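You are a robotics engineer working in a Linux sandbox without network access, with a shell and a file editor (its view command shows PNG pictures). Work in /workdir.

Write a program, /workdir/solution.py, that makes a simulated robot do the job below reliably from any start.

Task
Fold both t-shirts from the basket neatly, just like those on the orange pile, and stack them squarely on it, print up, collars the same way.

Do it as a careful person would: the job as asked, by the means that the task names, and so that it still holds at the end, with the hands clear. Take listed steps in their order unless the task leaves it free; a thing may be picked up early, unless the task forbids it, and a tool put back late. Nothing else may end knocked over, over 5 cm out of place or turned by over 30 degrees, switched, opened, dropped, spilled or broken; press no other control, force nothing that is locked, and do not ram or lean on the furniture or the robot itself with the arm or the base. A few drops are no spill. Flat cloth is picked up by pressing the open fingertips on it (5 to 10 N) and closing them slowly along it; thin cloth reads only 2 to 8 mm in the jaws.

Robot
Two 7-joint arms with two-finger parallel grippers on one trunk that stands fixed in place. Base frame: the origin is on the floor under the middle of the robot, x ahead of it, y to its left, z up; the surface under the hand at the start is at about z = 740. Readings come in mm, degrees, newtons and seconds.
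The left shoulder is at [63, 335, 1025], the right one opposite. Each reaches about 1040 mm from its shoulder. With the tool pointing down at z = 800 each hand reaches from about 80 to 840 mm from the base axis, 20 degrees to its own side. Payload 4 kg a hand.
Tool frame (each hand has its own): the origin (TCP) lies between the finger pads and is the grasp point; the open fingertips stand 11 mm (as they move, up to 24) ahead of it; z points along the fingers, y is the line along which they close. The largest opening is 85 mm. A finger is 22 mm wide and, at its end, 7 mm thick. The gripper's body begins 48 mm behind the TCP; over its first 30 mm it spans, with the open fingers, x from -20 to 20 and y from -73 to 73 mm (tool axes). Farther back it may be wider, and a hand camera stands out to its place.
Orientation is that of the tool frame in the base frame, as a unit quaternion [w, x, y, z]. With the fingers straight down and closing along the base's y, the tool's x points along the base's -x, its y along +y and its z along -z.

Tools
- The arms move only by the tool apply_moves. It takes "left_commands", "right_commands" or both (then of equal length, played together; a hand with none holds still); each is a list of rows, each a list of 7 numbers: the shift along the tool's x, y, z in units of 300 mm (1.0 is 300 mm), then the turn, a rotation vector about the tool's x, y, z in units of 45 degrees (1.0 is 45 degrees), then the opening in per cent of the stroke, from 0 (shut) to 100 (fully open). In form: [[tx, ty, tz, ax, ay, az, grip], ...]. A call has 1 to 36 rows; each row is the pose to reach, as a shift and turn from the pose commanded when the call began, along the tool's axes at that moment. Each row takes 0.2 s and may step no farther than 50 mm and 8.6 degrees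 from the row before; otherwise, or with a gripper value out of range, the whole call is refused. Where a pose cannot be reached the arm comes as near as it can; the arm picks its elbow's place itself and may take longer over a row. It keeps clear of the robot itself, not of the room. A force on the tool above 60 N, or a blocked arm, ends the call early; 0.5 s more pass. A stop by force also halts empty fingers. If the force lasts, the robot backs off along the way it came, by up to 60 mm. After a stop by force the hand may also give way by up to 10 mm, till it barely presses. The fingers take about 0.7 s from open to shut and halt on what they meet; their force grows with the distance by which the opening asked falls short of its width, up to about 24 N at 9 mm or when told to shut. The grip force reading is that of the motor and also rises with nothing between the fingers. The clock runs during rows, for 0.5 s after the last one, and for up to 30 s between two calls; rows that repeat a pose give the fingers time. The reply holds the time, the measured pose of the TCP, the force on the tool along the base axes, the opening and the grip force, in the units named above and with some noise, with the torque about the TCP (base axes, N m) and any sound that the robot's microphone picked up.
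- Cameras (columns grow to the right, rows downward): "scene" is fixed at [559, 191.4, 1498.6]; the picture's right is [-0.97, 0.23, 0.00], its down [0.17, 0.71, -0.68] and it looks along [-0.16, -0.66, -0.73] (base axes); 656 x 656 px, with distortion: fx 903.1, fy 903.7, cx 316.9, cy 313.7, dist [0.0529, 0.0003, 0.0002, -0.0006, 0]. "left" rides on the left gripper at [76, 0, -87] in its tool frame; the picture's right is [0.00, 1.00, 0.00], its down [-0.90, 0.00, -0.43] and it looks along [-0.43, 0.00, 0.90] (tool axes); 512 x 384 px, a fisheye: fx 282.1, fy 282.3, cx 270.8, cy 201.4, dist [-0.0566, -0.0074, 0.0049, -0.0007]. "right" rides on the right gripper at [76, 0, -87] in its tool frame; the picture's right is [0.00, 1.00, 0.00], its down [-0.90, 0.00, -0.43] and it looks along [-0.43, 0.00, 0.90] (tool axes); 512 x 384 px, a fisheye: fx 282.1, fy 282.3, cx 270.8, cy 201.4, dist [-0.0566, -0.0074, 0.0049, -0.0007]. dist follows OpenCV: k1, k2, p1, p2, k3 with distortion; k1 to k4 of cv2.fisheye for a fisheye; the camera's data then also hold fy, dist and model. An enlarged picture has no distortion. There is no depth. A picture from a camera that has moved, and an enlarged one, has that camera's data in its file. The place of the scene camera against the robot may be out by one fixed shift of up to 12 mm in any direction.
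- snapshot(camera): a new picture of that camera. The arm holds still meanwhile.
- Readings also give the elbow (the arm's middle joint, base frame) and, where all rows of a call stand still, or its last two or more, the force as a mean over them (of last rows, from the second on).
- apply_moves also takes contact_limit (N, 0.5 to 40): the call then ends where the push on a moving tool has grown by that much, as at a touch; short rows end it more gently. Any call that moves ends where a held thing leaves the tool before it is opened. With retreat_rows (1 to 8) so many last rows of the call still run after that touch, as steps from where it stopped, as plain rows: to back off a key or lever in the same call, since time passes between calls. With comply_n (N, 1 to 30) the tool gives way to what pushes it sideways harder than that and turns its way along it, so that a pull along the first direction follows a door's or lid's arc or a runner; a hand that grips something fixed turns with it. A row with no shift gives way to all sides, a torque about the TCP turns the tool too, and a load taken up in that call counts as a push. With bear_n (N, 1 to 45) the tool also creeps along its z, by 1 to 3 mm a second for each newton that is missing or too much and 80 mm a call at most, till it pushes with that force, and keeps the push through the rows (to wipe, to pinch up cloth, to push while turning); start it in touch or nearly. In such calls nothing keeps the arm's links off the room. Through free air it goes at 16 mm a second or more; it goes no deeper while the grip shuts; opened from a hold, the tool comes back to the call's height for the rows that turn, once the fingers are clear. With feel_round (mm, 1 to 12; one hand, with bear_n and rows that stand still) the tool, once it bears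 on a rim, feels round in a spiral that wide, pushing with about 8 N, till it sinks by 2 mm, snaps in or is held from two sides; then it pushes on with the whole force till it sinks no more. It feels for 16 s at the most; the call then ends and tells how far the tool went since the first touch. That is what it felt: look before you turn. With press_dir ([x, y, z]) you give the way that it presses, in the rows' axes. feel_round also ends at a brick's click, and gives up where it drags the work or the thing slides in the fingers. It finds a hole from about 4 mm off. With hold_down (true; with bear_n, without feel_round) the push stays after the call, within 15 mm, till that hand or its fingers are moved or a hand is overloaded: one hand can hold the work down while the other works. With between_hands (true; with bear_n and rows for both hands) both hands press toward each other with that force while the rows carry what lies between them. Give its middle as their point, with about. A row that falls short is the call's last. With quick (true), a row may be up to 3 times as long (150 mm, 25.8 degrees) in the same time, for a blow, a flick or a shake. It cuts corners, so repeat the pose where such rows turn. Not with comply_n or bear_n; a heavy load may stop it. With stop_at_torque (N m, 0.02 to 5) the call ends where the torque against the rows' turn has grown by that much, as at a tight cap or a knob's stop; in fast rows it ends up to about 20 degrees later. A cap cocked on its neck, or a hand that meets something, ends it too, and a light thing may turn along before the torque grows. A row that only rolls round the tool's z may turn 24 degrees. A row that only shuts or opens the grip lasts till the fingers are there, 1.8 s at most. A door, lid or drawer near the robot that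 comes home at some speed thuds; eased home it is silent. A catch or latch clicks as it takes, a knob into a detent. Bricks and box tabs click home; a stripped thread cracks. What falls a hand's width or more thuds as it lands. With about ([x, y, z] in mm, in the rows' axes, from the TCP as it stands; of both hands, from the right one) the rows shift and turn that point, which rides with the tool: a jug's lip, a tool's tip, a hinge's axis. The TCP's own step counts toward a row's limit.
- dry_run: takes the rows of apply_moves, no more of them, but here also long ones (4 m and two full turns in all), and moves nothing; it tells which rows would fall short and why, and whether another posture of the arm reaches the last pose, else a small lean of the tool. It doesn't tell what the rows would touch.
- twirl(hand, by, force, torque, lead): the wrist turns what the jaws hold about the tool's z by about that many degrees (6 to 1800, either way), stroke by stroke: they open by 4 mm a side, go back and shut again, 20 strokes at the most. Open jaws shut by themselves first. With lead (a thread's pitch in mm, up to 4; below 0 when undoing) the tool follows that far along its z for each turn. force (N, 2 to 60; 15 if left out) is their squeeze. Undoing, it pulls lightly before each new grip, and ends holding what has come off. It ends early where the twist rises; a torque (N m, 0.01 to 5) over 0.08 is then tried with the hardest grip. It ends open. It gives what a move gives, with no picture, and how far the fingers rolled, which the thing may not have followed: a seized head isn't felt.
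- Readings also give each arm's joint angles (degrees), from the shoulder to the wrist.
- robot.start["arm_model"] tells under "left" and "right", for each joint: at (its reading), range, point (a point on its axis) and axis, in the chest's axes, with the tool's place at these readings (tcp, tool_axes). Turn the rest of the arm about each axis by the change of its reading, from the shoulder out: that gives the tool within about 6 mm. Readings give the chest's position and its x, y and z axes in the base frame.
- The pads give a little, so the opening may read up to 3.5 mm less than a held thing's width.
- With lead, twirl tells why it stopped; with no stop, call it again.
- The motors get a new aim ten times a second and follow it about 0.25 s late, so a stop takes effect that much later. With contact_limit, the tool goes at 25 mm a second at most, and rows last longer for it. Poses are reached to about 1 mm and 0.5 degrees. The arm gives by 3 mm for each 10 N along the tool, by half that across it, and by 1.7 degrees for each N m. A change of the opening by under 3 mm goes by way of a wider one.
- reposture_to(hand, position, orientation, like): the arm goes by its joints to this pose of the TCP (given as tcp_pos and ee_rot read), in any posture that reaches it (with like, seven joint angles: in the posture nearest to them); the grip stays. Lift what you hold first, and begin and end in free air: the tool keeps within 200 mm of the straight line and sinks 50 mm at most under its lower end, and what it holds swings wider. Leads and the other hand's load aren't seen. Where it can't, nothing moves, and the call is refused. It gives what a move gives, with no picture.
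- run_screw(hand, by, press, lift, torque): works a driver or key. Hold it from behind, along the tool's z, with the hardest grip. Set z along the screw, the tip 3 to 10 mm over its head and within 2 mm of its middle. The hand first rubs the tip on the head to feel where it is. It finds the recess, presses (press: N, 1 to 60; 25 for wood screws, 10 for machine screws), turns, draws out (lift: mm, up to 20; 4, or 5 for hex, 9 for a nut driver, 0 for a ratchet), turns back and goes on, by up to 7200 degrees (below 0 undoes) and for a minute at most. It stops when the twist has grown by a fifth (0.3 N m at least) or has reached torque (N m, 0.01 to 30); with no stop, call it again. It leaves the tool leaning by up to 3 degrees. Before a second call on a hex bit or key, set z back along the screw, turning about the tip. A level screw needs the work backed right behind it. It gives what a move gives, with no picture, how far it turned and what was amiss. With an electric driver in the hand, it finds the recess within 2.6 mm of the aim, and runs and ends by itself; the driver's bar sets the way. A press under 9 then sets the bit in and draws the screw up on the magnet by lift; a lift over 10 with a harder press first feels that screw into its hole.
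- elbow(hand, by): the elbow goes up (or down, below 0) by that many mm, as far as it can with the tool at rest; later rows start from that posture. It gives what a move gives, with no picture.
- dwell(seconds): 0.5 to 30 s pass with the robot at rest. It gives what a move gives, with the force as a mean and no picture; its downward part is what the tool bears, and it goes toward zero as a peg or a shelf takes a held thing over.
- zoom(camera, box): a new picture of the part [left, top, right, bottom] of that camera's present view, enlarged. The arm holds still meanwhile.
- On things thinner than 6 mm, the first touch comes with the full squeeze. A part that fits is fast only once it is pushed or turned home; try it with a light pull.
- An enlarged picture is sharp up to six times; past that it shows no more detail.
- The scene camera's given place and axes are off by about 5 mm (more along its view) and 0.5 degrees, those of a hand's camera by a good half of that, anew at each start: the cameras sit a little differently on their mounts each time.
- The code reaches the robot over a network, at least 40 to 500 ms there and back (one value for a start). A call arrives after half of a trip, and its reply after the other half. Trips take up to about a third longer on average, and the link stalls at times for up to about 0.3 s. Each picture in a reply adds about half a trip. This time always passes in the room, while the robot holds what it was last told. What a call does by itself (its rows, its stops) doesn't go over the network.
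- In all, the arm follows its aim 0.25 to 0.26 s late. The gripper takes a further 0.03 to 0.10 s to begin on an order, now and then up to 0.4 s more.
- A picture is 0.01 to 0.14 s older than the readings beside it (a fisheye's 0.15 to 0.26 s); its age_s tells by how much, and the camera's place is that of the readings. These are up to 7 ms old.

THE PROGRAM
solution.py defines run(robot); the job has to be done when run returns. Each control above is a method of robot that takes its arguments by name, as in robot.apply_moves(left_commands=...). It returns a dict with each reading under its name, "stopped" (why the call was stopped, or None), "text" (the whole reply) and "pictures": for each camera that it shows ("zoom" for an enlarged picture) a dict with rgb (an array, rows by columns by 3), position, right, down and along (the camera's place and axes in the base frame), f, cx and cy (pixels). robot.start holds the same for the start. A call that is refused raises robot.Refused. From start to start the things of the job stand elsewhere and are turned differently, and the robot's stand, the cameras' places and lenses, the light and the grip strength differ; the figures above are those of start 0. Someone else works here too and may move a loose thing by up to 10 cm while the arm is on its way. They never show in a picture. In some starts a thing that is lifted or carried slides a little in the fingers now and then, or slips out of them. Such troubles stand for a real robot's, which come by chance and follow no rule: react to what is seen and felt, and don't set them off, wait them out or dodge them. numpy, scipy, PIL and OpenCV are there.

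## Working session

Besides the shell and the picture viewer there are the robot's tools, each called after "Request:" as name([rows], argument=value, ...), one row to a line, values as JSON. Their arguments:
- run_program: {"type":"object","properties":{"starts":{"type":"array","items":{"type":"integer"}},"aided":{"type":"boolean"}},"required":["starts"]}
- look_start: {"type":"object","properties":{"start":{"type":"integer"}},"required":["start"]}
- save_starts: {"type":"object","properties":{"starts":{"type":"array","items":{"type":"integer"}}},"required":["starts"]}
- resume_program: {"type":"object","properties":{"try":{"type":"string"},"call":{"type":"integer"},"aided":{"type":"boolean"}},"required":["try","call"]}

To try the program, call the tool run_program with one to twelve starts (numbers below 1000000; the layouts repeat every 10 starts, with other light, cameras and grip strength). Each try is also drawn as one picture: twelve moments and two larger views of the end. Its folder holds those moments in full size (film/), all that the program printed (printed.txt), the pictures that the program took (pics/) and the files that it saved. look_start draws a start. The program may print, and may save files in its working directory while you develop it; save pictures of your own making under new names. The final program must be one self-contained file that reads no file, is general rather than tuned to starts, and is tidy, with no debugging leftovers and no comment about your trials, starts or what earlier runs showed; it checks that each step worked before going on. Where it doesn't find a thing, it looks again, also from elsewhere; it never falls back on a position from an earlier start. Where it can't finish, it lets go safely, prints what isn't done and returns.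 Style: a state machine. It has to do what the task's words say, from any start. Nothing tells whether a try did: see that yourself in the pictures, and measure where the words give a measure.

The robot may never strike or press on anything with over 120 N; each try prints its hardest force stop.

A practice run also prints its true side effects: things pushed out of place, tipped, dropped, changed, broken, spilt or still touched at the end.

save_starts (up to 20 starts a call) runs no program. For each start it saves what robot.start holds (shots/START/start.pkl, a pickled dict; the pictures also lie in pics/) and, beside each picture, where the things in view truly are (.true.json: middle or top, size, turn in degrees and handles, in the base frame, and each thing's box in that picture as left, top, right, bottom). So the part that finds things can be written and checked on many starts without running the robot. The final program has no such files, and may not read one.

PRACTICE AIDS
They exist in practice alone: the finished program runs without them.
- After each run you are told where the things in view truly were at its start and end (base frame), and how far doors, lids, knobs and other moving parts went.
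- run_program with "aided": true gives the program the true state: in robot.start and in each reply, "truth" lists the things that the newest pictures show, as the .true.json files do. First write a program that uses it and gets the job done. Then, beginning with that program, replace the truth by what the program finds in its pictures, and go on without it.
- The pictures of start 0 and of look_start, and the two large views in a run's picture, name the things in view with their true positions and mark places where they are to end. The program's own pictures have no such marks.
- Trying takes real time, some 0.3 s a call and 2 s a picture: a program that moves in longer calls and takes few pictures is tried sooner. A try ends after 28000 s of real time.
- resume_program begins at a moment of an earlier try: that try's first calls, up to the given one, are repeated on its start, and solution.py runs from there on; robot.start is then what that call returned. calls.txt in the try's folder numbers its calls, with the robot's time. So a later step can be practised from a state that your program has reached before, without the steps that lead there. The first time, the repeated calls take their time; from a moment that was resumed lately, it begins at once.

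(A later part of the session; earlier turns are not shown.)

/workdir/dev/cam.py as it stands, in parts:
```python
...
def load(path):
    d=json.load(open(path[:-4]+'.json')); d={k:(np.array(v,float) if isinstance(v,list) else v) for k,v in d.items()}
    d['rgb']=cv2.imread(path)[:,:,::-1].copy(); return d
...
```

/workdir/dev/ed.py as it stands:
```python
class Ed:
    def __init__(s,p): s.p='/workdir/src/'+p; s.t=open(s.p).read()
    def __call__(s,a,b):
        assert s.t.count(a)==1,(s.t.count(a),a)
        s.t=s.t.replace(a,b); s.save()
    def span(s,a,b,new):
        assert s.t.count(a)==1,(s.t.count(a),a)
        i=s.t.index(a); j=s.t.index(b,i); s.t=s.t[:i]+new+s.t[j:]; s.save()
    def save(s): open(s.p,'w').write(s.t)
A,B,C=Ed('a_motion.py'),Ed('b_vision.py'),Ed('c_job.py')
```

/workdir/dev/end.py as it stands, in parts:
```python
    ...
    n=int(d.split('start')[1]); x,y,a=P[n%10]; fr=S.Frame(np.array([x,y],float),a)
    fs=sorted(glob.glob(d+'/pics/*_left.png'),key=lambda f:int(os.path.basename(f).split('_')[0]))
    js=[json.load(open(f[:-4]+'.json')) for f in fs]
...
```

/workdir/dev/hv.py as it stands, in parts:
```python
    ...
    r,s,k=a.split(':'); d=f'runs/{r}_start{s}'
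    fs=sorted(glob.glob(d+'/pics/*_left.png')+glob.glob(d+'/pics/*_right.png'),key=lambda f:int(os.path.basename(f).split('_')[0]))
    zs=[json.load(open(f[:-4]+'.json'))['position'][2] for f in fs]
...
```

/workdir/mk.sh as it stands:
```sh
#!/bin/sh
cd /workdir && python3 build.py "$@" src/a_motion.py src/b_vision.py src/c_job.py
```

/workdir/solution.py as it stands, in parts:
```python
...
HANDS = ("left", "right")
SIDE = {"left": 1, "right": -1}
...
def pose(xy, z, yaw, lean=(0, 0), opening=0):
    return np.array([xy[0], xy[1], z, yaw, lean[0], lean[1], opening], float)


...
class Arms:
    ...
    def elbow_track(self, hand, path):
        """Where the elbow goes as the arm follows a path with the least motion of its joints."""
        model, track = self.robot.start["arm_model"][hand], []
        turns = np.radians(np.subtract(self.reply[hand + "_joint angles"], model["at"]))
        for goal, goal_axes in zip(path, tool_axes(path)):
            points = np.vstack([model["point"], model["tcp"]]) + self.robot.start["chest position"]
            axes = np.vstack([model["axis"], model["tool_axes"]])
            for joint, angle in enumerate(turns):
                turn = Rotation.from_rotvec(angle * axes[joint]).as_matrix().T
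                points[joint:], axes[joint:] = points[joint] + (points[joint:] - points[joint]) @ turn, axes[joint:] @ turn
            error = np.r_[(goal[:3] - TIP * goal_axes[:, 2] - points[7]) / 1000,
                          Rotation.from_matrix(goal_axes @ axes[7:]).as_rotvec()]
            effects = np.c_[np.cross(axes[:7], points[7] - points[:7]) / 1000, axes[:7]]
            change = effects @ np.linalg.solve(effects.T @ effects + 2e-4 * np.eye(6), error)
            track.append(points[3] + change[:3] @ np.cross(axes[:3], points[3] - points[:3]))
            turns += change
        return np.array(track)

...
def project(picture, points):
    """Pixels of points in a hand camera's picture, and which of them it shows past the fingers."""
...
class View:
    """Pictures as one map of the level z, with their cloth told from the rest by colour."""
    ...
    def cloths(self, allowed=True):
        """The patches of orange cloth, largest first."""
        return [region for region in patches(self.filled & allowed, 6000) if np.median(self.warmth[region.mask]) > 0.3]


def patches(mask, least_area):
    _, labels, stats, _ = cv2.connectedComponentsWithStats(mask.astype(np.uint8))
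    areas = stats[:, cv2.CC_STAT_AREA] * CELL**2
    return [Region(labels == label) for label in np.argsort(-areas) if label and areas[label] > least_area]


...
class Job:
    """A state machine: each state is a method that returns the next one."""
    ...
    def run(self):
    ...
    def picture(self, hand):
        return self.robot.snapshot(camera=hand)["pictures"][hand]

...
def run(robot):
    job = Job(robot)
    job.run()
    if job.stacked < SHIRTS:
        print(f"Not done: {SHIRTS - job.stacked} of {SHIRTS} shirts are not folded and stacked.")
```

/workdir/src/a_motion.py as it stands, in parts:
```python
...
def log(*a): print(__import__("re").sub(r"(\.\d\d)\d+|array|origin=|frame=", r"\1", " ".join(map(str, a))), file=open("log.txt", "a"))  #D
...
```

View /workdir/view/a.png

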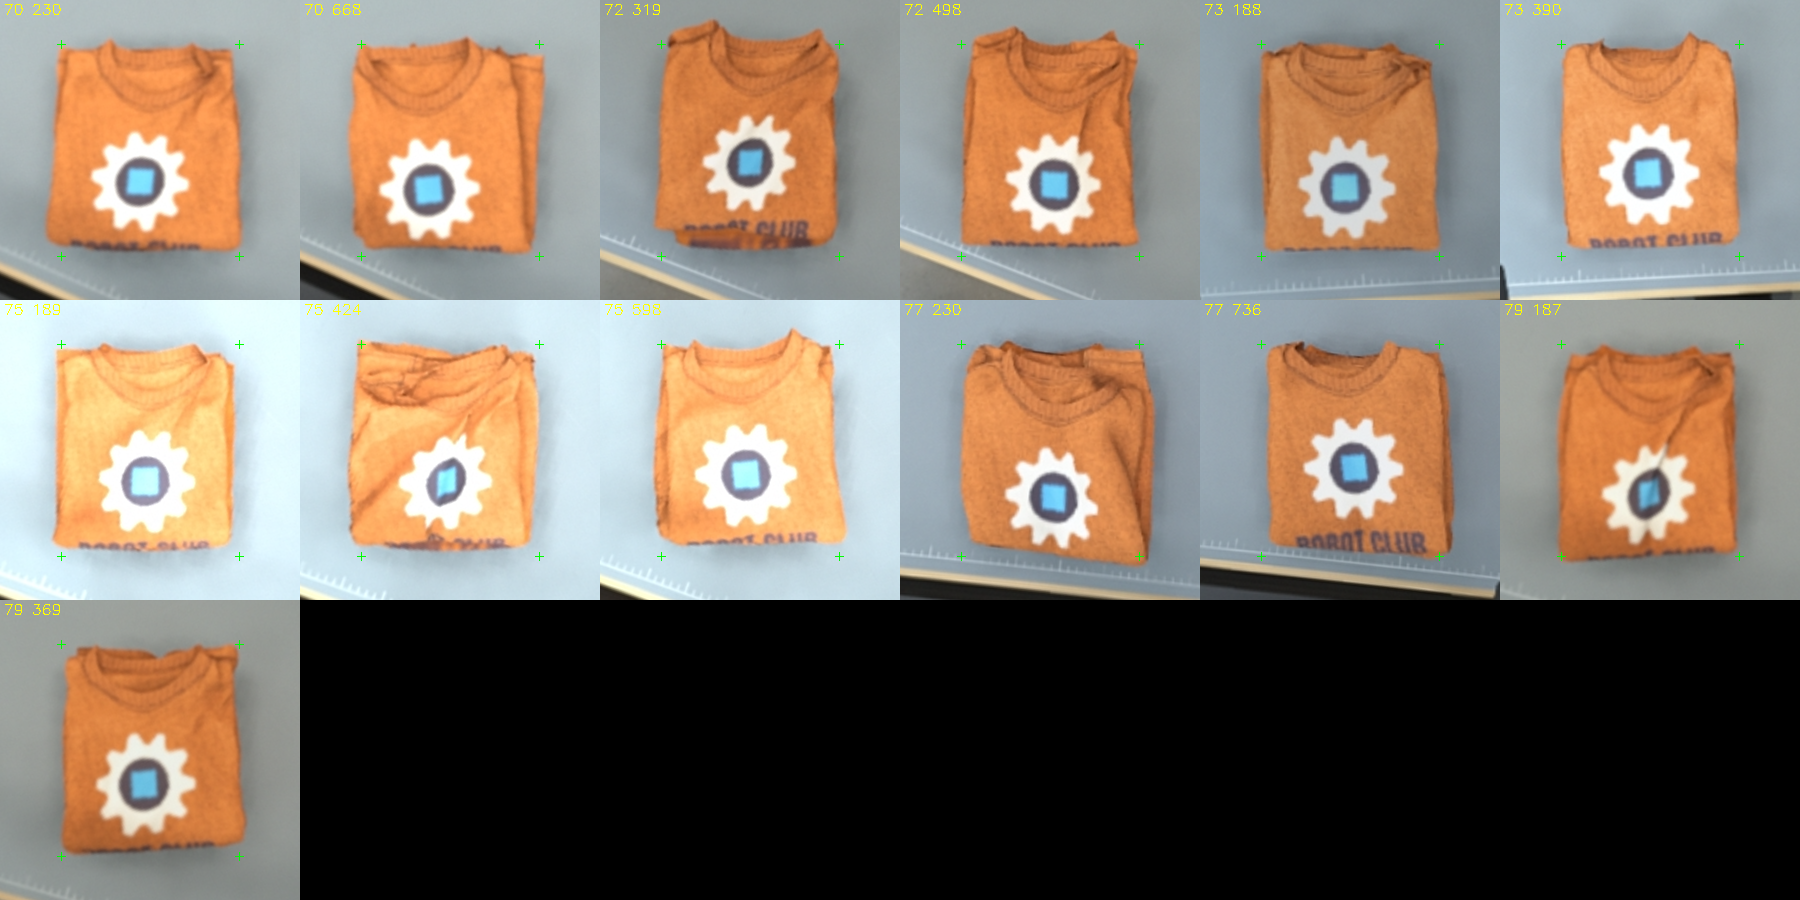

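```bash
cd /workdir && cat > dev/seq.py <<'E'
"""seq.py rundirs : what each look over the table showed, one row for each try"""
import sys,cv2,numpy as np,glob,json,os
sys.path.insert(0,'/workdir')
import solution as S
def pic(f):
    d=json.load(open(f[:-4]+'.json')); d['rgb']=cv2.imread(f)[...,::-1]
    for k in ('position','right','down','along'): d[k]=np.array(d[k],float)
    return d
out=[]; N=int(os.environ.get('N',13)); k=float(os.environ.get('K',5))
for d in sys.argv[1:]:
    fs=sorted(glob.glob(d+'/pics/*_left.png')+glob.glob(d+'/pics/*_right.png'),key=lambda f:int(os.path.basename(f).split('_')[0]))
    ps=[json.load(open(f[:-4]+'.json'))['position'] for f in fs]
    for i in range(len(fs)-2):
        if 'right' in fs[i] and 'right' in fs[i+1] and 'left' in fs[i+2] and 230<ps[i+1][0]-ps[i][0]<300 and ps[i][1]>-200:
            a,b=pic(fs[i]),pic(fs[i+1]); x0,y0=ps[i][0],ps[i][1]
            X,Y=np.meshgrid(x0+560-k*np.arange(int(750/k)),y0+360-k*np.arange(int(700/k)),indexing='ij'); P=np.dstack([X,Y,0*X+746])
            r=[cv2.remap(cv2.GaussianBlur(np.ascontiguousarray(p['rgb'][...,::-1]),(0,0),k/6),S.project(p,P)[0].astype('f4'),None,cv2.INTER_LINEAR) for p in (a,b)]
            im=np.where((X<x0+170)[...,None],r[0],r[1]); cv2.putText(im,d.split('start')[1]+' '+os.path.basename(fs[i])[:3],(2,11),0,.4,(0,255,255)); out.append(im)
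    while len(out)%N: out.append(out[0]*0)
cv2.imwrite('view/a.png',np.vstack([np.hstack(out[i:i+N]) for i in range(0,len(out),N)]))
E
N=14 python3 dev/seq.py runs/034_start7[0257]
```

```text
(no output)
```

View /workdir/view/a.png

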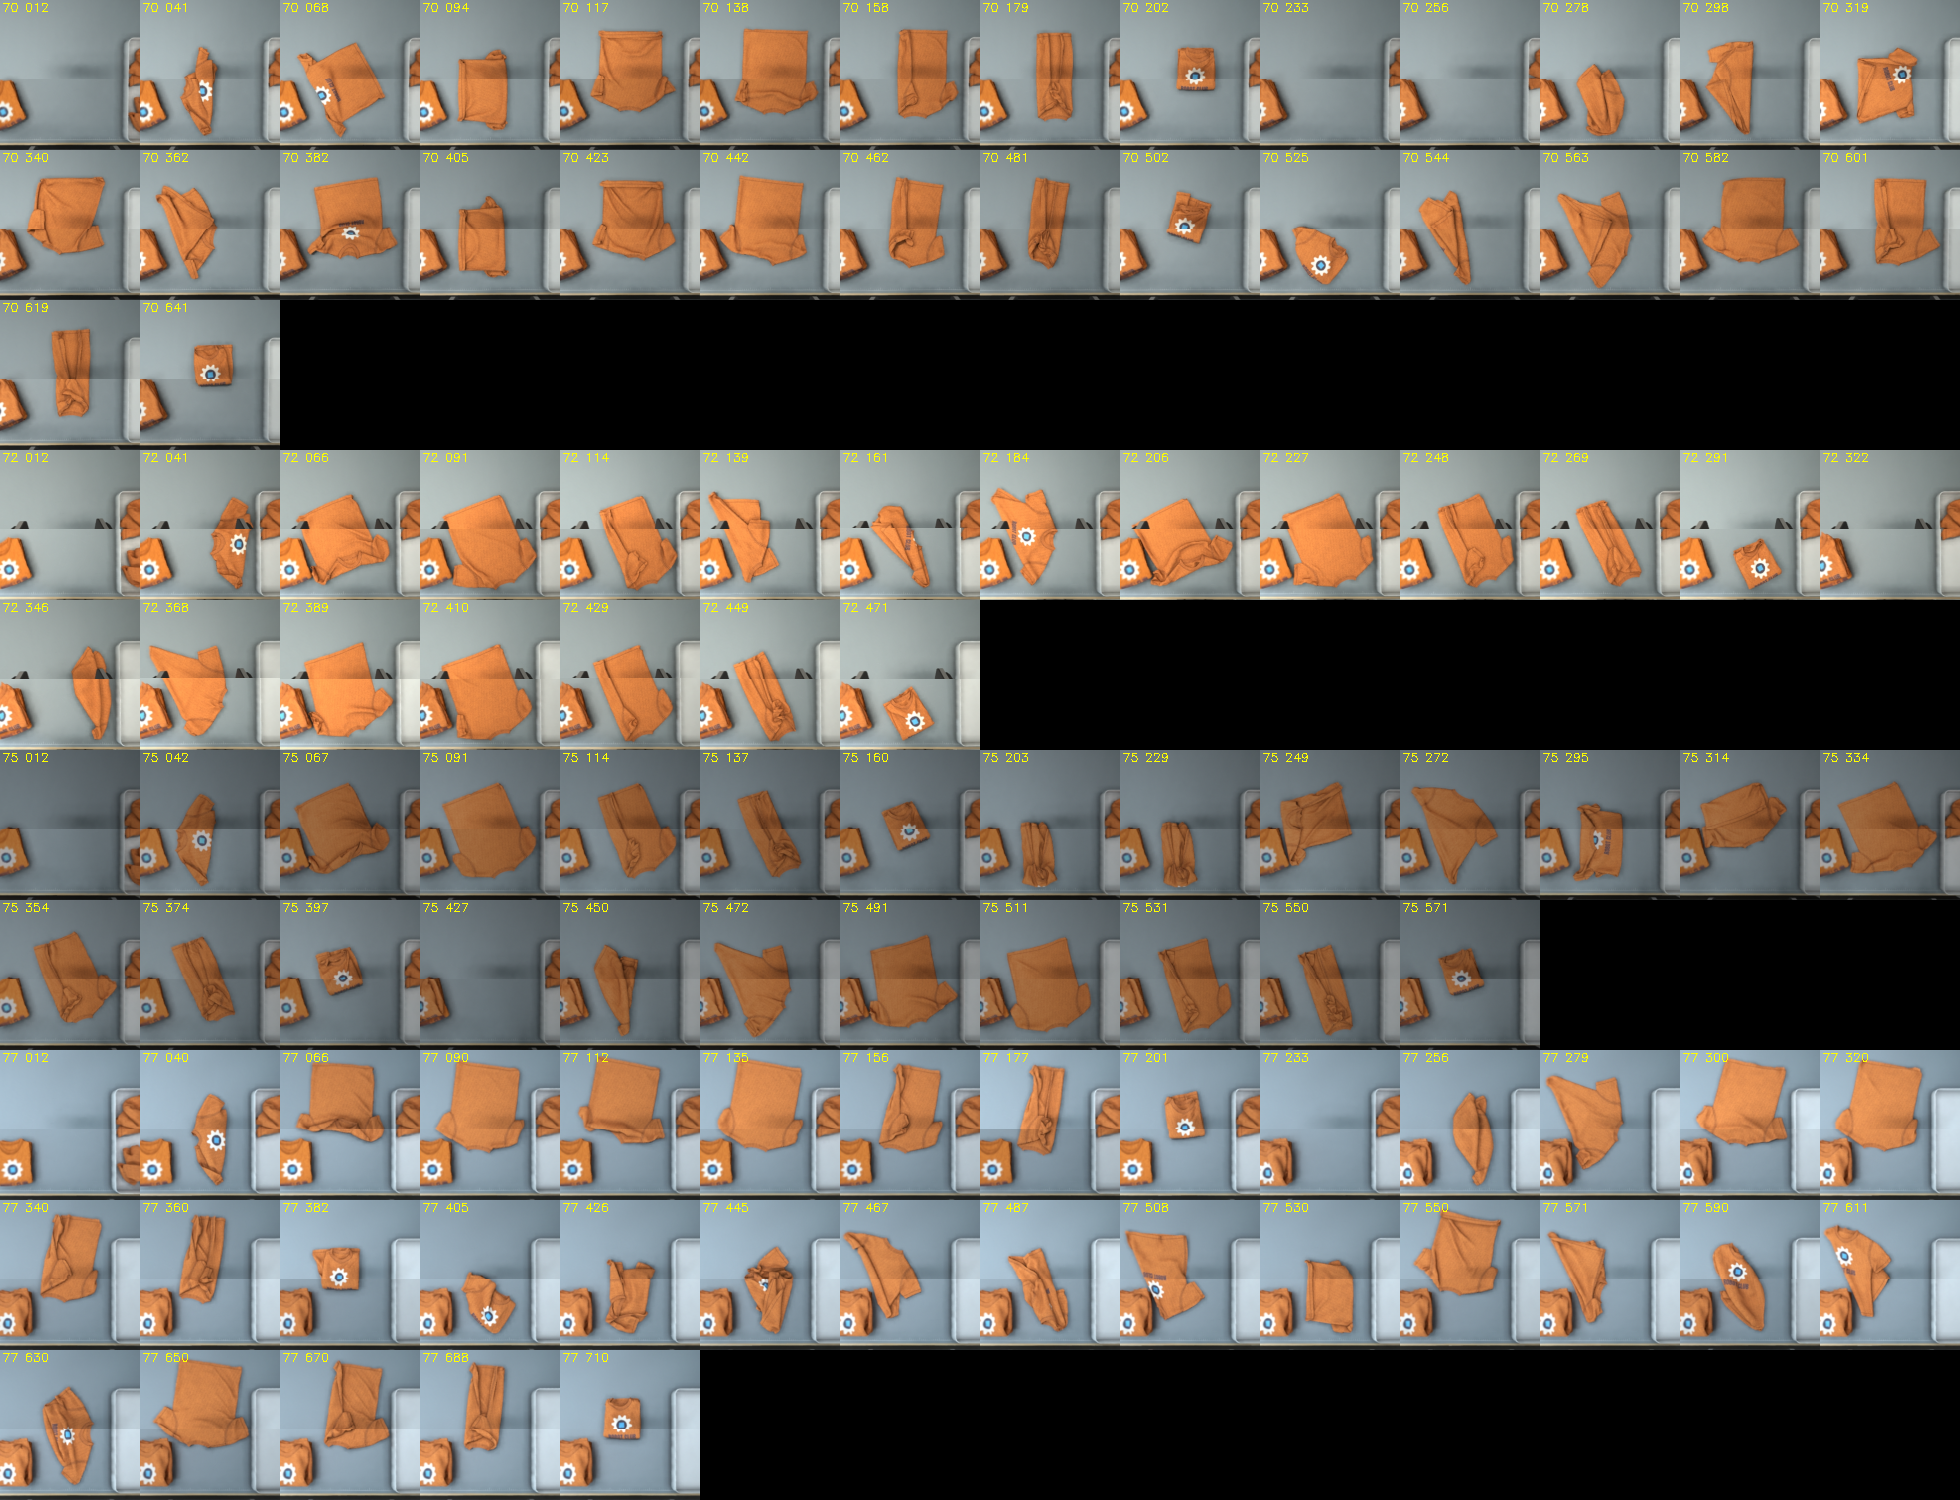

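```bash
cd /workdir && cat > /tmp/t1.py <<'E'
import sys,cv2,numpy as np,glob,json,os
sys.path.insert(0,'/workdir')
import solution as S
from solution import *
np.set_printoptions(precision=2,suppress=True)
def pic(f):
    d=json.load(open(f[:-4]+'.json')); d['rgb']=cv2.imread(f)[...,::-1]
    for k in ('position','right','down','along'): d[k]=np.array(d[k],float)
    return d
for f in ('75/pics/189','75/pics/424','75/pics/598','79/pics/187','73/pics/390'):
    p=pic(f'runs/034_start{f}_left.png'); v=View([p],803)
    print(f,v.logos,[(r.area,r.centre) for r in v.cloths()],[(r.area,np.median(v.warmth[r.mask])) for r in patches(v.filled,3000)], p['rgb'][150,240],p['rgb'][150,100])
E
python3 /tmp/t1.py; python3 dev/hv.py 034:75:1 034:77:0 034:70:1 034:77:1 034:79:0 034:70:2
```

```text
75/pics/189 [] [(22108.0, array([416.28, 241.64]))] [(22108.0, np.float64(0.4022950617193965)), (6808.0, np.float64(0.08217341496342735))] [253 217 137] [236 255 255]
75/pics/424 [array([376., 208.])] [(36584.0, array([406.5 , 224.03]))] [(36584.0, np.float64(0.4291299489515561)), (9496.0, np.float64(0.11278535480029503))] [255 204 129] [220 245 255]
75/pics/598 [array([380., 212.])] [(39604.0, array([409.91, 220.81]))] [(39604.0, np.float64(0.3971377039105399)), (9748.0, np.float64(0.11700770283019758))] [255 205 131] [216 242 251]
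79/pics/187 [array([522., 370.])] [(35948.0, array([558.46, 381.93]))] [(35948.0, np.float64(0.5366240309290307))] [226 134  68] [164 171 167]
73/pics/390 [array([396., 192.])] [(38572.0, array([426.99, 188.24]))] [(38572.0, np.float64(0.4689118046790303)), (3064.0, np.float64(0.14592766227182977))] [246 163 100] [182 205 217]
```

View /workdir/view/a.png

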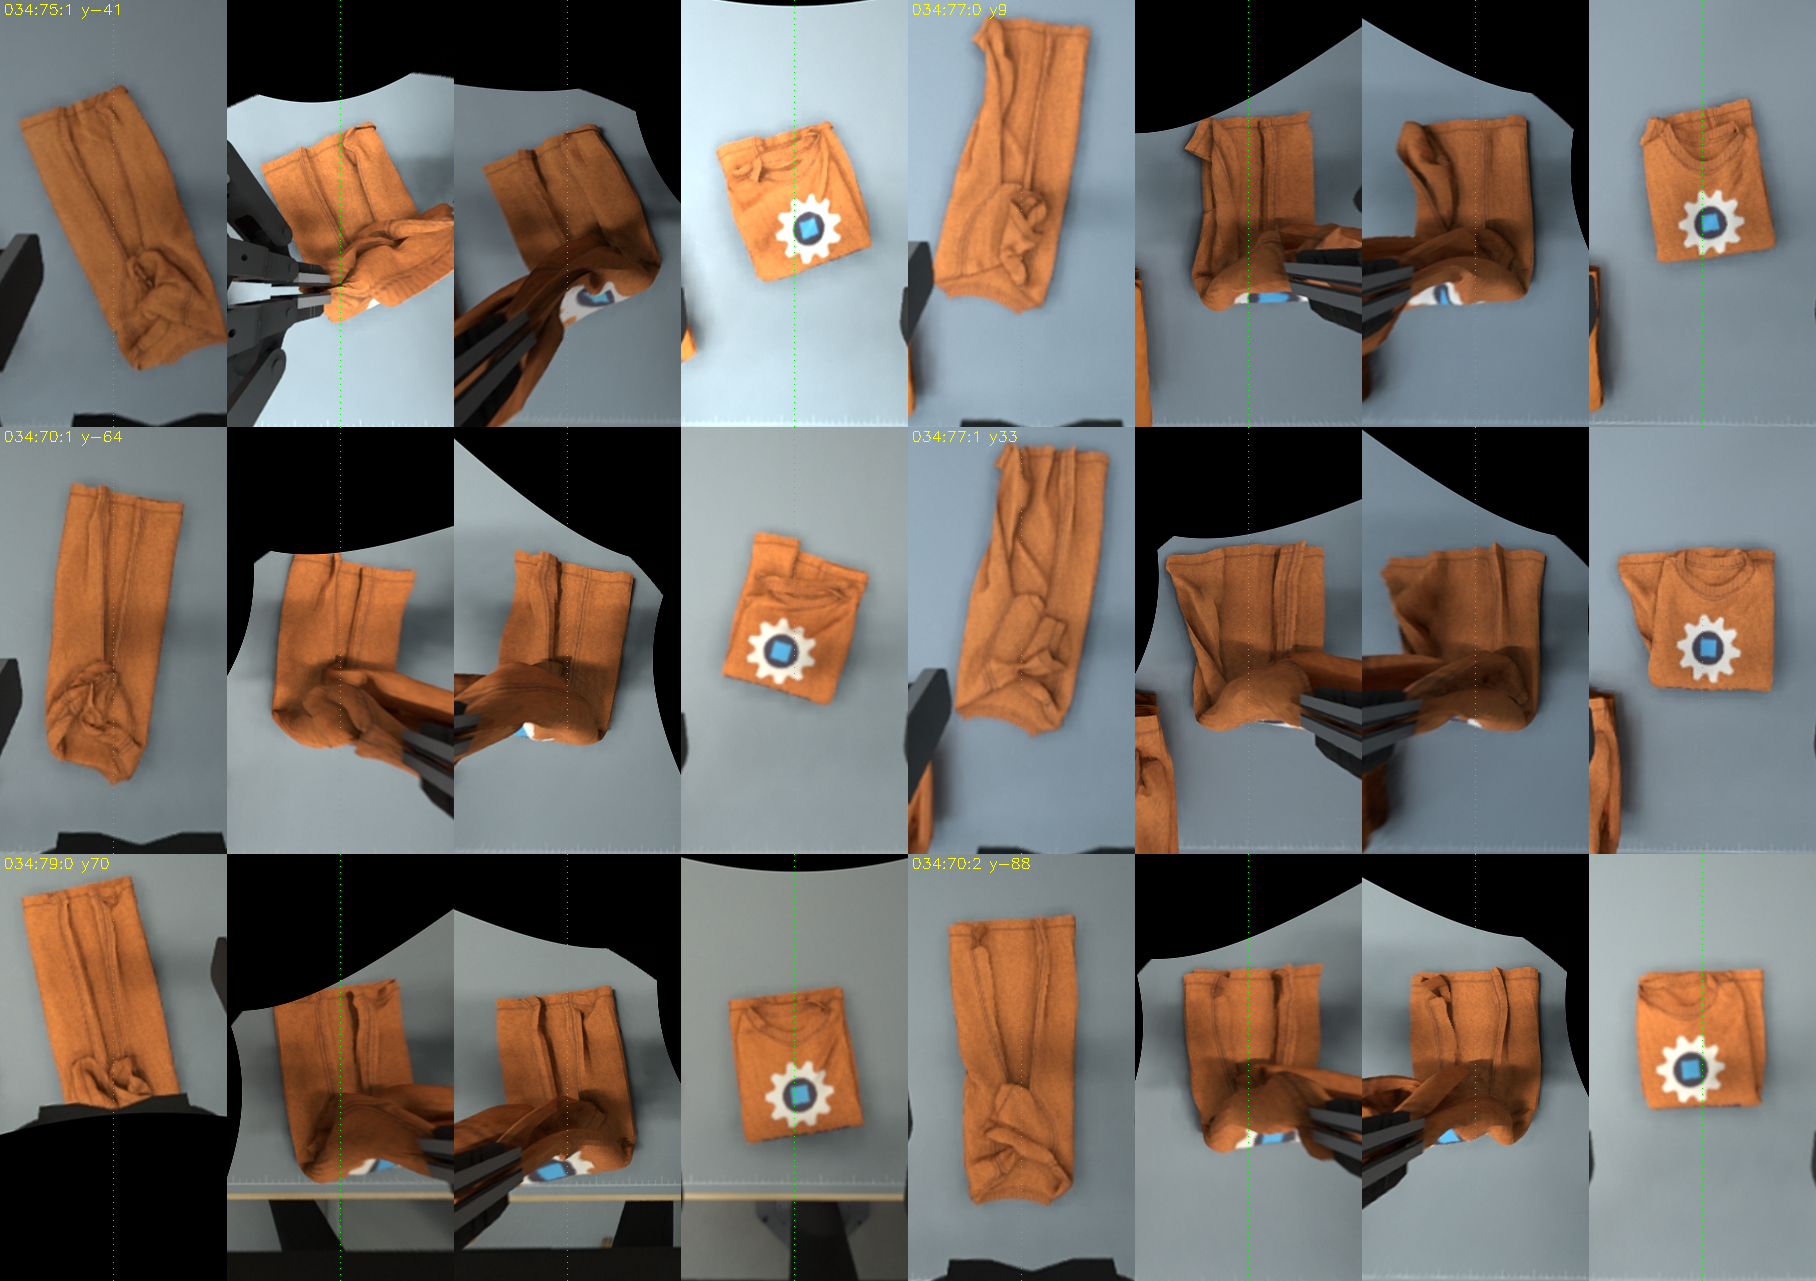

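```bash
cd /workdir && cat > /tmp/t2.py <<'E'
import cv2,numpy as np,glob,os
rows=[]
seen=set()
for d in sorted(glob.glob('runs/0*_start*'))[::-1]+sorted(glob.glob('shots/*')):
    s=d.split('start')[-1].split('/')[-1]
    if s in seen or not glob.glob(d+'/pics/*_right.png'): continue
    seen.add(s)
    for h in('left','right'):
        fs=sorted(glob.glob(d+f'/pics/*_{h}.png'))[:30]
        v=[]
        for f in fs:
            im=cv2.imread(f)[20:250,120:420,::-1].reshape(-1,3).astype(float)
            pl=im[(im[:,0]<1.2*im[:,1])&(im.min(1)>40)]
            if len(pl): v.append(np.median(pl,0))
        if v: v=np.array(v); rows.append((v[:,1].max(),s,h,v[v[:,1].argmax()],np.median(v[:,1]),len(v)))
rows.sort(key=lambda r:-r[0]); print(len(rows))
for r in rows[:10]+rows[-4:]: print(r[1:])
E
python3 /tmp/t2.py
```

```text
124
('75', 'left', array([237., 254., 255.]), np.float64(232.0), 30)
('11', 'left', array([215., 235., 254.]), np.float64(222.5), 2)
('67', 'left', array([210., 228., 238.]), np.float64(208.5), 30)
('69', 'left', array([195., 225., 249.]), np.float64(202.5), 30)
('2', 'left', array([208., 225., 231.]), np.float64(207.0), 16)
('20', 'left', array([211., 221., 217.]), np.float64(198.5), 30)
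('62', 'left', array([202., 219., 218.]), np.float64(197.0), 30)
('36', 'left', array([205., 218., 226.]), np.float64(188.0), 30)
('22', 'left', array([195., 216., 234.]), np.float64(193.0), 30)
('7', 'left', array([200., 216., 222.]), np.float64(194.0), 20)
('13', 'left', array([110., 117., 119.]), np.float64(117.0), 1)
('16', 'right', array([117., 114., 104.]), np.float64(114.0), 1)
('19', 'right', array([105., 107., 107.]), np.float64(107.0), 1)
('14', 'right', array([89., 94., 89.]), np.float64(94.0), 1)
```

Request:
save_starts(starts=[200,201,202,203,204,205,206,207,208,209,210,211,212,213,214,215,216,217,218,219])

```text
shots/200: start.pkl, pics/000_scene.true.json, pics/000_right.true.json, pics/000_left.true.json
shots/201: start.pkl, pics/000_scene.true.json, pics/000_right.true.json, pics/000_left.true.json
shots/202: start.pkl, pics/000_scene.true.json, pics/000_right.true.json, pics/000_left.true.json
shots/203: start.pkl, pics/000_scene.true.json, pics/000_right.true.json, pics/000_left.true.json
shots/204: start.pkl, pics/000_scene.true.json, pics/000_right.true.json, pics/000_left.true.json
shots/205: start.pkl, pics/000_scene.true.json, pics/000_right.true.json, pics/000_left.true.json
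shots/206: start.pkl, pics/000_scene.true.json, pics/000_right.true.json, pics/000_left.true.json
shots/207: start.pkl, pics/000_scene.true.json, pics/000_right.true.json, pics/000_left.true.json
shots/208: start.pkl, pics/000_scene.true.json, pics/000_right.true.json, pics/000_left.true.json
shots/209: start.pkl, pics/000_scene.true.json, pics/000_right.true.json, pics/000_left.true.json
shots/210: start.pkl, pics/000_scene.true.json, pics/000_right.true.json, pics/000_left.true.json
shots/211: start.pkl, pics/000_scene.true.json, pics/000_right.true.json, pics/000_left.true.json
shots/212: start.pkl, pics/000_scene.true.json, pics/000_right.true.json, pics/000_left.true.json
shots/213: start.pkl, pics/000_scene.true.json, pics/000_right.true.json, pics/000_left.true.json
shots/214: start.pkl, pics/000_scene.true.json, pics/000_right.true.json, pics/000_left.true.json
shots/215: start.pkl, pics/000_scene.true.json, pics/000_right.true.json, pics/000_left.true.json
shots/216: start.pkl, pics/000_scene.true.json, pics/000_right.true.json, pics/000_left.true.json
shots/217: start.pkl, pics/000_scene.true.json, pics/000_right.true.json, pics/000_left.true.json
shots/218: start.pkl, pics/000_scene.true.json, pics/000_right.true.json, pics/000_left.true.json
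shots/219: start.pkl, pics/000_scene.true.json, pics/000_right.true.json, pics/000_left.true.json
```

```bash
cd /workdir && python3 /tmp/t2.py | head -7; PYTHONPATH=dev python3 - <<'E'
from ed import *
B("""            if plain.any():
                colour[nearer], self.camera[nearer] = rgb[nearer] / np.median(rgb[plain], axis=0), picture["position"]
""","""            if plain.any():
                colour[nearer], self.camera[nearer] = balanced(rgb[nearer], np.median(rgb[plain], axis=0)), picture["position"]
""")
B('''class Region:
''','''def balanced(pixels, grey):
    """Colours against the grey of the mat. Red that is overexposed is told from green and blue."""
    red, green, blue = (pixels / grey).T
    return np.c_[np.where(pixels[:, 0] > 245, np.maximum(red, green**2 / blue), red), green, blue]


class Region:
''')
E
./mk.sh; cat > /tmp/t3.py <<'E'
import sys,cv2,numpy as np,glob,json,os
sys.path.insert(0,'/workdir')
import solution as S, final_v1 as O
np.set_printoptions(precision=2,suppress=True)
def pic(f,g=1):
    d=json.load(open(f[:-4]+'.json')); d['rgb']=(cv2.imread(f)[...,::-1]*float(g)).clip(0,255).astype('u1')
    for k in ('position','right','down','along'): d[k]=np.array(d[k],float)
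    return d
ims=[]
for f in ('034_start75/pics/189','034_start75/pics/598','028_start67/pics/187','028_start69/pics/435'):
  for g in (1,1.1,1.2,1.35):
    p=pic(f'/workdir/runs/{f}_left.png',g); o=''
    for M in (O,S):
        v=M.View([p],803)
        o+=f" | {[l.tolist() for l in v.logos]} {[(int(r.area),round(float(np.median(v.warmth[r.mask])),2)) for r in M.patches(v.filled,3000)]}"
    print(f[9:],g,o)
E
cd /tmp && python3 /tmp/t3.py
```

```text
164
('75', 'left', array([237., 254., 255.]), np.float64(232.0), 30)
('11', 'left', array([215., 235., 254.]), np.float64(222.5), 2)
('67', 'left', array([210., 228., 238.]), np.float64(208.5), 30)
('218', 'left', array([202., 228., 245.]), np.float64(228.0), 1)
('69', 'left', array([195., 225., 249.]), np.float64(202.5), 30)
('2', 'left', array([208., 225., 231.]), np.float64(207.0), 16)
75/pics/189 1  | [] [(22108, 0.4), (6808, 0.08)] | [[376.0, 210.0]] [(34964, 0.44), (6808, 0.08)]
75/pics/189 1.1  | [] [] | [[376.0, 214.0]] [(34232, 0.45)]
75/pics/189 1.2  | [] [] | [[376.0, 212.0]] [(33628, 0.45)]
75/pics/189 1.35  | [] [] | [[376.0, 214.0]] [(33404, 0.38)]
75/pics/598 1  | [[380.0, 212.0]] [(39604, 0.4), (9748, 0.12)] | [[380.0, 212.0]] [(39604, 0.44), (9748, 0.12)]
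75/pics/598 1.1  | [] [(14064, 0.41)] | [[380.0, 212.0]] [(39340, 0.44)]
75/pics/598 1.2  | [] [] | [[378.0, 210.0]] [(38272, 0.44)]
75/pics/598 1.35  | [] [] | [[378.0, 210.0]] [(37964, 0.42)]
67/pics/187 1  | [[324.0, 242.0]] [(36548, 0.46), (7728, 0.53)] | [[324.0, 242.0]] [(36548, 0.46), (7728, 0.53)]
67/pics/187 1.1  | [[324.0, 242.0]] [(36584, 0.45), (7752, 0.53)] | [[324.0, 242.0]] [(36584, 0.47), (7752, 0.53)]
67/pics/187 1.2  | [[324.0, 242.0]] [(36032, 0.42), (7708, 0.53)] | [[324.0, 242.0]] [(36528, 0.47), (7708, 0.53)]
67/pics/187 1.35  | [] [(7576, 0.48), (3048, 0.39)] | [[324.0, 242.0]] [(36060, 0.44), (7576, 0.51)]
69/pics/435 1  | [[524.0, 372.0]] [(38412, 0.5)] | [[524.0, 372.0]] [(38412, 0.5)]
69/pics/435 1.1  | [[524.0, 373.0]] [(38424, 0.48)] | [[524.0, 373.0]] [(38424, 0.51)]
69/pics/435 1.2  | [[524.0, 372.0]] [(38360, 0.44)] | [[524.0, 372.0]] [(38380, 0.5)]
69/pics/435 1.35  | [] [] | [[524.0, 372.0]] [(37704, 0.43)]
```

```bash
cd /workdir && cat > /tmp/t4.py <<'E'
import sys,cv2,numpy as np,glob,json,os
sys.path.insert(0,'/workdir')
import solution as S, final_v1 as O
def pic(f,g=1):
    d=json.load(open(f[:-4]+'.json')); d['rgb']=(cv2.imread(f)[...,::-1]*float(g)).clip(0,255).astype('u1')
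    for k in ('position','right','down','along'): d[k]=np.array(d[k],float)
    return d
ims=[]
for r,g in (('034_start75',1),('034_start75',1.15),('028_start67',1.1),('028_start69',1.15),('028_start62',1.15),('034_start70',1.3)):
    fs=sorted(glob.glob(f'/workdir/runs/{r}/pics/*_left.png'))
    for f in (fs[1],fs[5],fs[9],fs[16]):
        p=pic(f,g); v=S.View([p],746); o=O.View([pic(f)],746)
        im=(v.rgb[...,::-1]).clip(0,255).astype('u1').copy()
        im[v.filled&~o.filled]=(255,0,255); im[~v.filled&o.filled]=(0,255,0)
        for c in v.cloths():
            q=((c.outline-S.MAP_CORNER)/2).astype(int); im[q[:,0],q[:,1]]=(255,0,0)
        ims.append(cv2.resize(im[:480,200:],None,fx=.6,fy=.6,interpolation=cv2.INTER_AREA))
cv2.imwrite('/workdir/view/a.png',np.hstack([np.vstack(ims[i:i+4]) for i in range(0,len(ims),4)]))
E
cd /tmp && python3 /tmp/t4.py
```

```text
(no output)
```

View /workdir/view/a.png

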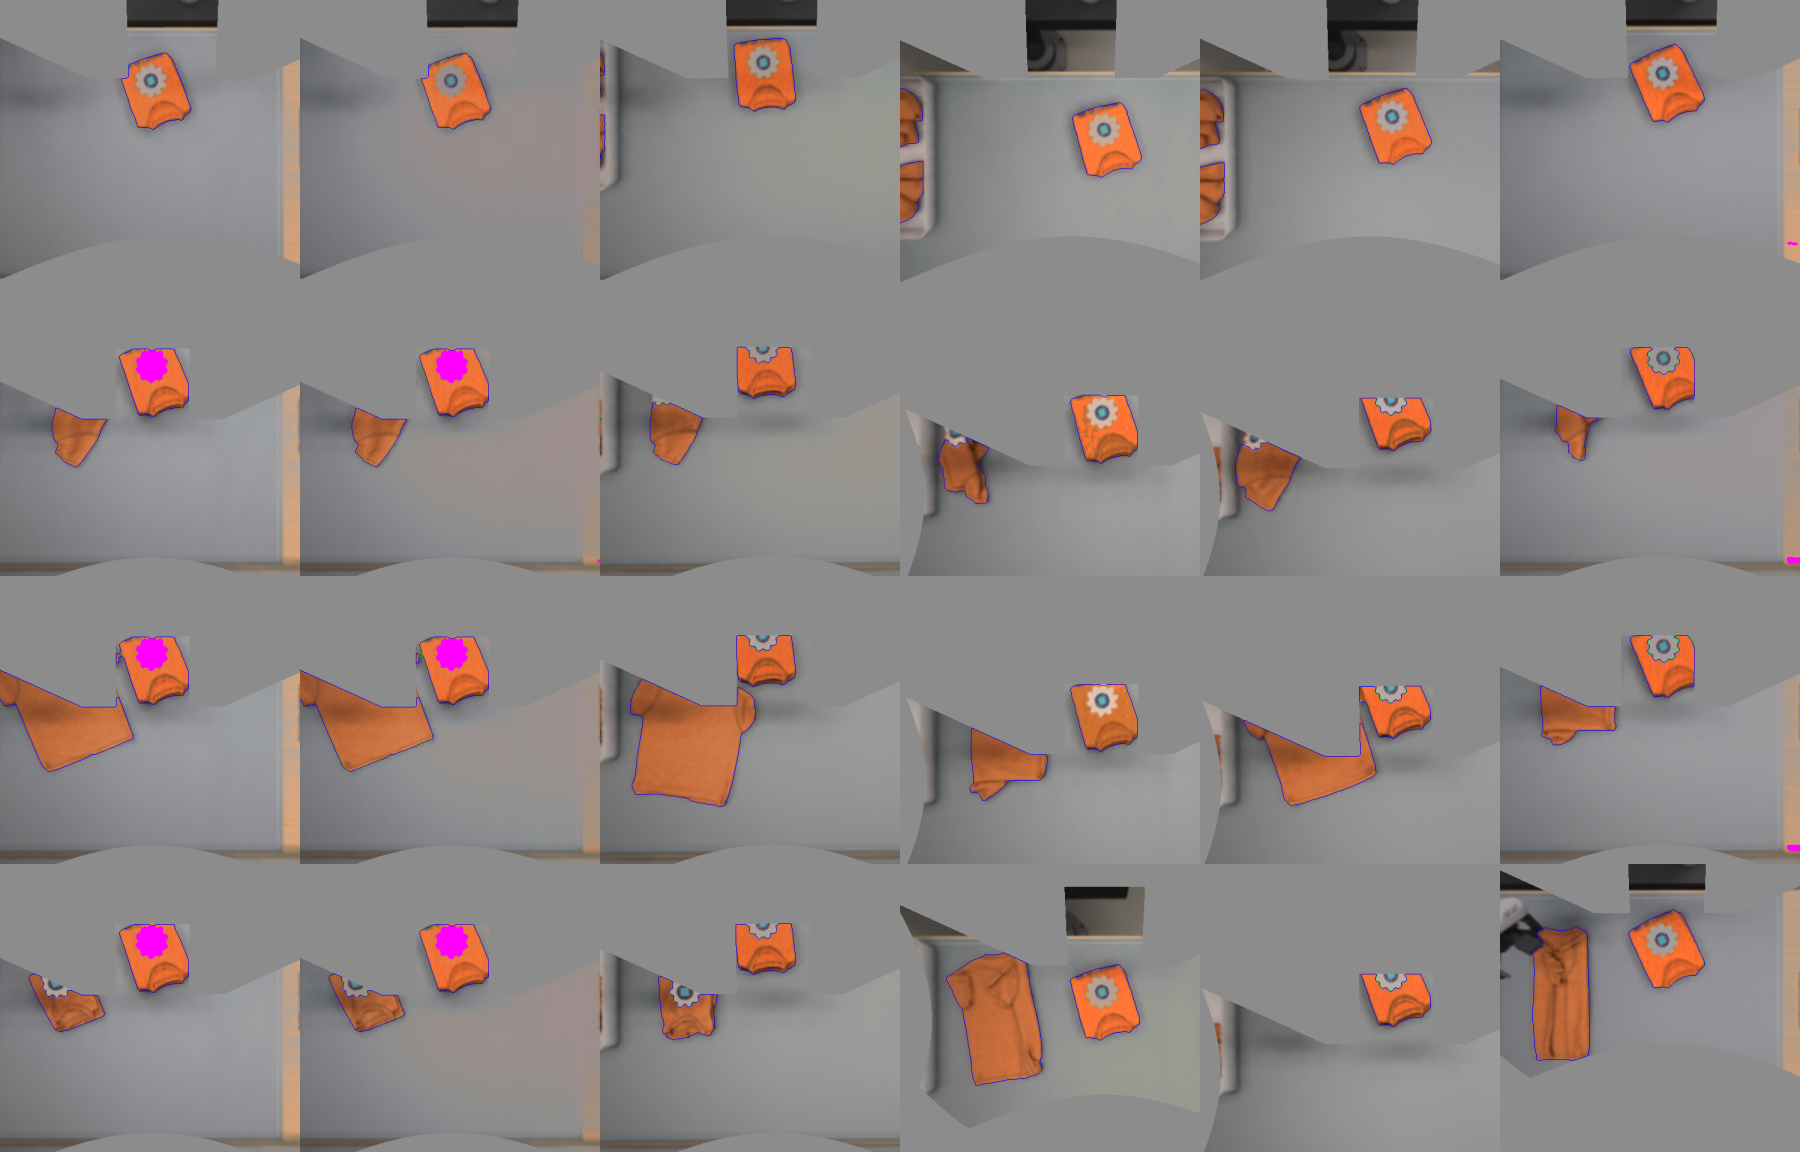

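```bash
cd /workdir && cat > dev/rp.py <<'E'
"""rp.py rundir [steps]: replay the decisions of a try on its saved pictures (dev build); output in /tmp/rp_<start>"""
import sys,cv2,numpy as np,glob,json,os,types
sys.path.insert(0,'/workdir')
import solution as S
from solution import *
d=os.path.abspath(sys.argv[1]); out='/tmp/rp_'+d.split('start')[1]; os.system(f'rm -rf {out}; mkdir {out}'); os.chdir(out)
fs=sorted(glob.glob(d+'/pics/*_left.png')+glob.glob(d+'/pics/*_right.png'),key=lambda f:int(os.path.basename(f).split('_')[0]))
fs=[f for f in fs if int(os.path.basename(f).split('_')[0])>0]
def pic(f):
    j=json.load(open(f[:-4]+'.json')); j['rgb']=cv2.imread(f)[...,::-1]
    for k in ('position','right','down','along'): j[k]=np.array(j[k],float)
    return j
class Arms:
    def __init__(s,robot,room): s.aim={h:pose((400,300*SIDE[h]),1050,0,(0,0),85) for h in HANDS}; s.reply={'time_s':0}
    def follow(s,paths,**k):
        for h,p in paths.items(): s.aim[h]=np.array(p[-1])
    def travel(s,g): s.aim.update(g)
    def pinch(s,g,p): log('  pinch',{h:(x[0,:6].round(),x[-1,:6].round()) for h,x in p.items()})
    def check_hold(s,h): pass
    def holds(s,h): return False
    def opening(s,h): return 5
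    def release(s,*a): pass
S.Arms=Arms
def picture(job,hand):
    f=fs.pop(0); assert hand in f,(hand,f); job.arms.reply['time_s']=int(os.path.basename(f).split('_')[0]); return pic(f)
S.Job.picture=picture
S.MOST_STEPS=int(sys.argv[2]) if len(sys.argv)>2 else 200
stop=S.dev_stop; S.dev_stop=lambda job,state: stop(job,state) or job.step==S.MOST_STEPS-1
S.run(types.SimpleNamespace(Refused=KeyError))
E
(OMP_NUM_THREADS=1 python3 dev/rp.py runs/034_start72 13 2>&1 | tail -2 | cut -c1-400) & OMP_NUM_THREADS=1 python3 dev/rp.py runs/034_start77 2>&1 | tail -2 | cut -c1-600; wait; grep -A8 "^== [789] " /tmp/rp_72/log.txt | cut -c1-260; grep -A2 -E "fold_(first|second)" /tmp/rp_77/log.txt | grep -v plan| cut -c1-260; grep -E "one side|strip" /tmp/rp_77/log.txt
```

```text
survey fetch spreadS^ spreadH first (second) stretch t=119 real=35
Not done: 2 of 2 shirts are not folded and stacked.
                                                        ^^^^^^^^^^^^^^^
AttributeError: 'types.SimpleNamespace' object has no attribute 'zoom'
== 7 inspect t=71 real=13
  basket 2.67 Frame(([ 618., -314.]), angle=0)
  hem Frame(([808.3, 140.2]), angle=200) top Frame(([800.9, 136.9]), angle=201.77) 0.85 body 0.93 sleeves 0.60 long [501.2]
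== 8 fold_first_side t=96 real=15
  plan 2.0 1.9 {'left': ([-0., -1.]), 'right': ([ 0.1, -1. ])} {'left': (([425., 192.]), 136, ([406.,   2.,  -1.])), 'right': (([734., 243.]), 126, ([396.,  28.,  19.]))}
  plan 0.2 0.1 {'left': ([-0.5, -0.8]), 'right': ([ 0.1, -1. ])} {'left': (([430., 185.]), 166, ([436.,   1.,  -4.])), 'right': (([734., 243.]), 126, ([396.,  28.,  19.]))}
  pinch {'left': (([412., 189., 739., 436.,   1.,  -4.]), ([498.,  12., 760., 327.,  39.,  18.])), 'right': (([723., 258., 739., 396.,  28.,  19.]), ([757., 185., 760., 368.,  12.,  42.]))}
== 9 inspect t=96 real=20
  basket 2.68 Frame(([ 618., -314.]), angle=0)
  one side Frame(([796.7, 133.9]), angle=202.40) 0.93
== 10 fold_second_side t=119 real=21
  plan 3.1 3.1 {'right': ([-0.9,  0.5]), 'left': ([-0.8,  0.5])} {'right': (([ 554., -155.]), -106, ([-16.,  -4.,   4.])), 'left': (([825.,   4.]), -100, ([-10.,  25.,  -4.]))}
  plan 4.2 4.2 {'right': ([-0.9,  0.5]), 'left': ([-0.8,  0.5])} {'right': (([ 539., -151.]), -106, ([-16.,  -5.,   5.])), 'left': (([825.,   4.]), -100, ([-10.,  25.,  -4.]))}
  plan 6.1 6.1 {'right': ([-0.9,  0.5]), 'left': ([-0.8,  0.5])} {'right': (([ 526., -143.]), -106, ([-16.,  -8.,   6.])), 'left': (([825.,   4.]), -100, ([-10.,  25.,  -4.]))}
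  plan 4.3 4.3 {'left': ([-0.9,  0.5]), 'right': ([-0.6,  0.8])} {'left': (([ 554., -155.]), -106, ([164.,  28.,  -8.])), 'right': (([818.,   4.]), -80, ([10., 28., 14.]))}
  plan 5.8 5.2 {'left': ([-0.9,  0.5]), 'right': ([-0.6,  0.8])} {'left': (([ 539., -151.]), -106, ([-16.,  37.,  -6.])), 'right': (([818.,   4.]), -80, ([10., 29., 12.]))}
== 12 fold_first_side t=139 real=22
  pinch {'left': (([532., 215., 739., 409.,   1.,  -1.]), ([515.,  38., 760., 290.,  33.,  12.])), 'right': (([832., 123., 739., 383.,  34.,  14.]), ([825.,  31., 760., 315.,  26.,  22.]))}
--
== 14 fold_second_side t=160 real=24
  pinch {'right': (([ 452., -144.,  739.,  -69.,    0.,    5.]), ([494.,  12., 760.,  50.,  30., -14.])), 'left': (([ 770., -162.,  739.,  -24.,   28.,  -12.]), ([789., -75., 760.,   4.,  13., -33.]))}
  one side Frame(([831.4, -27.2]), angle=169.31) 0.83
  strip Frame(([617.4,  19.2]), angle=169.74) [169.5 427.4] 0.88
```

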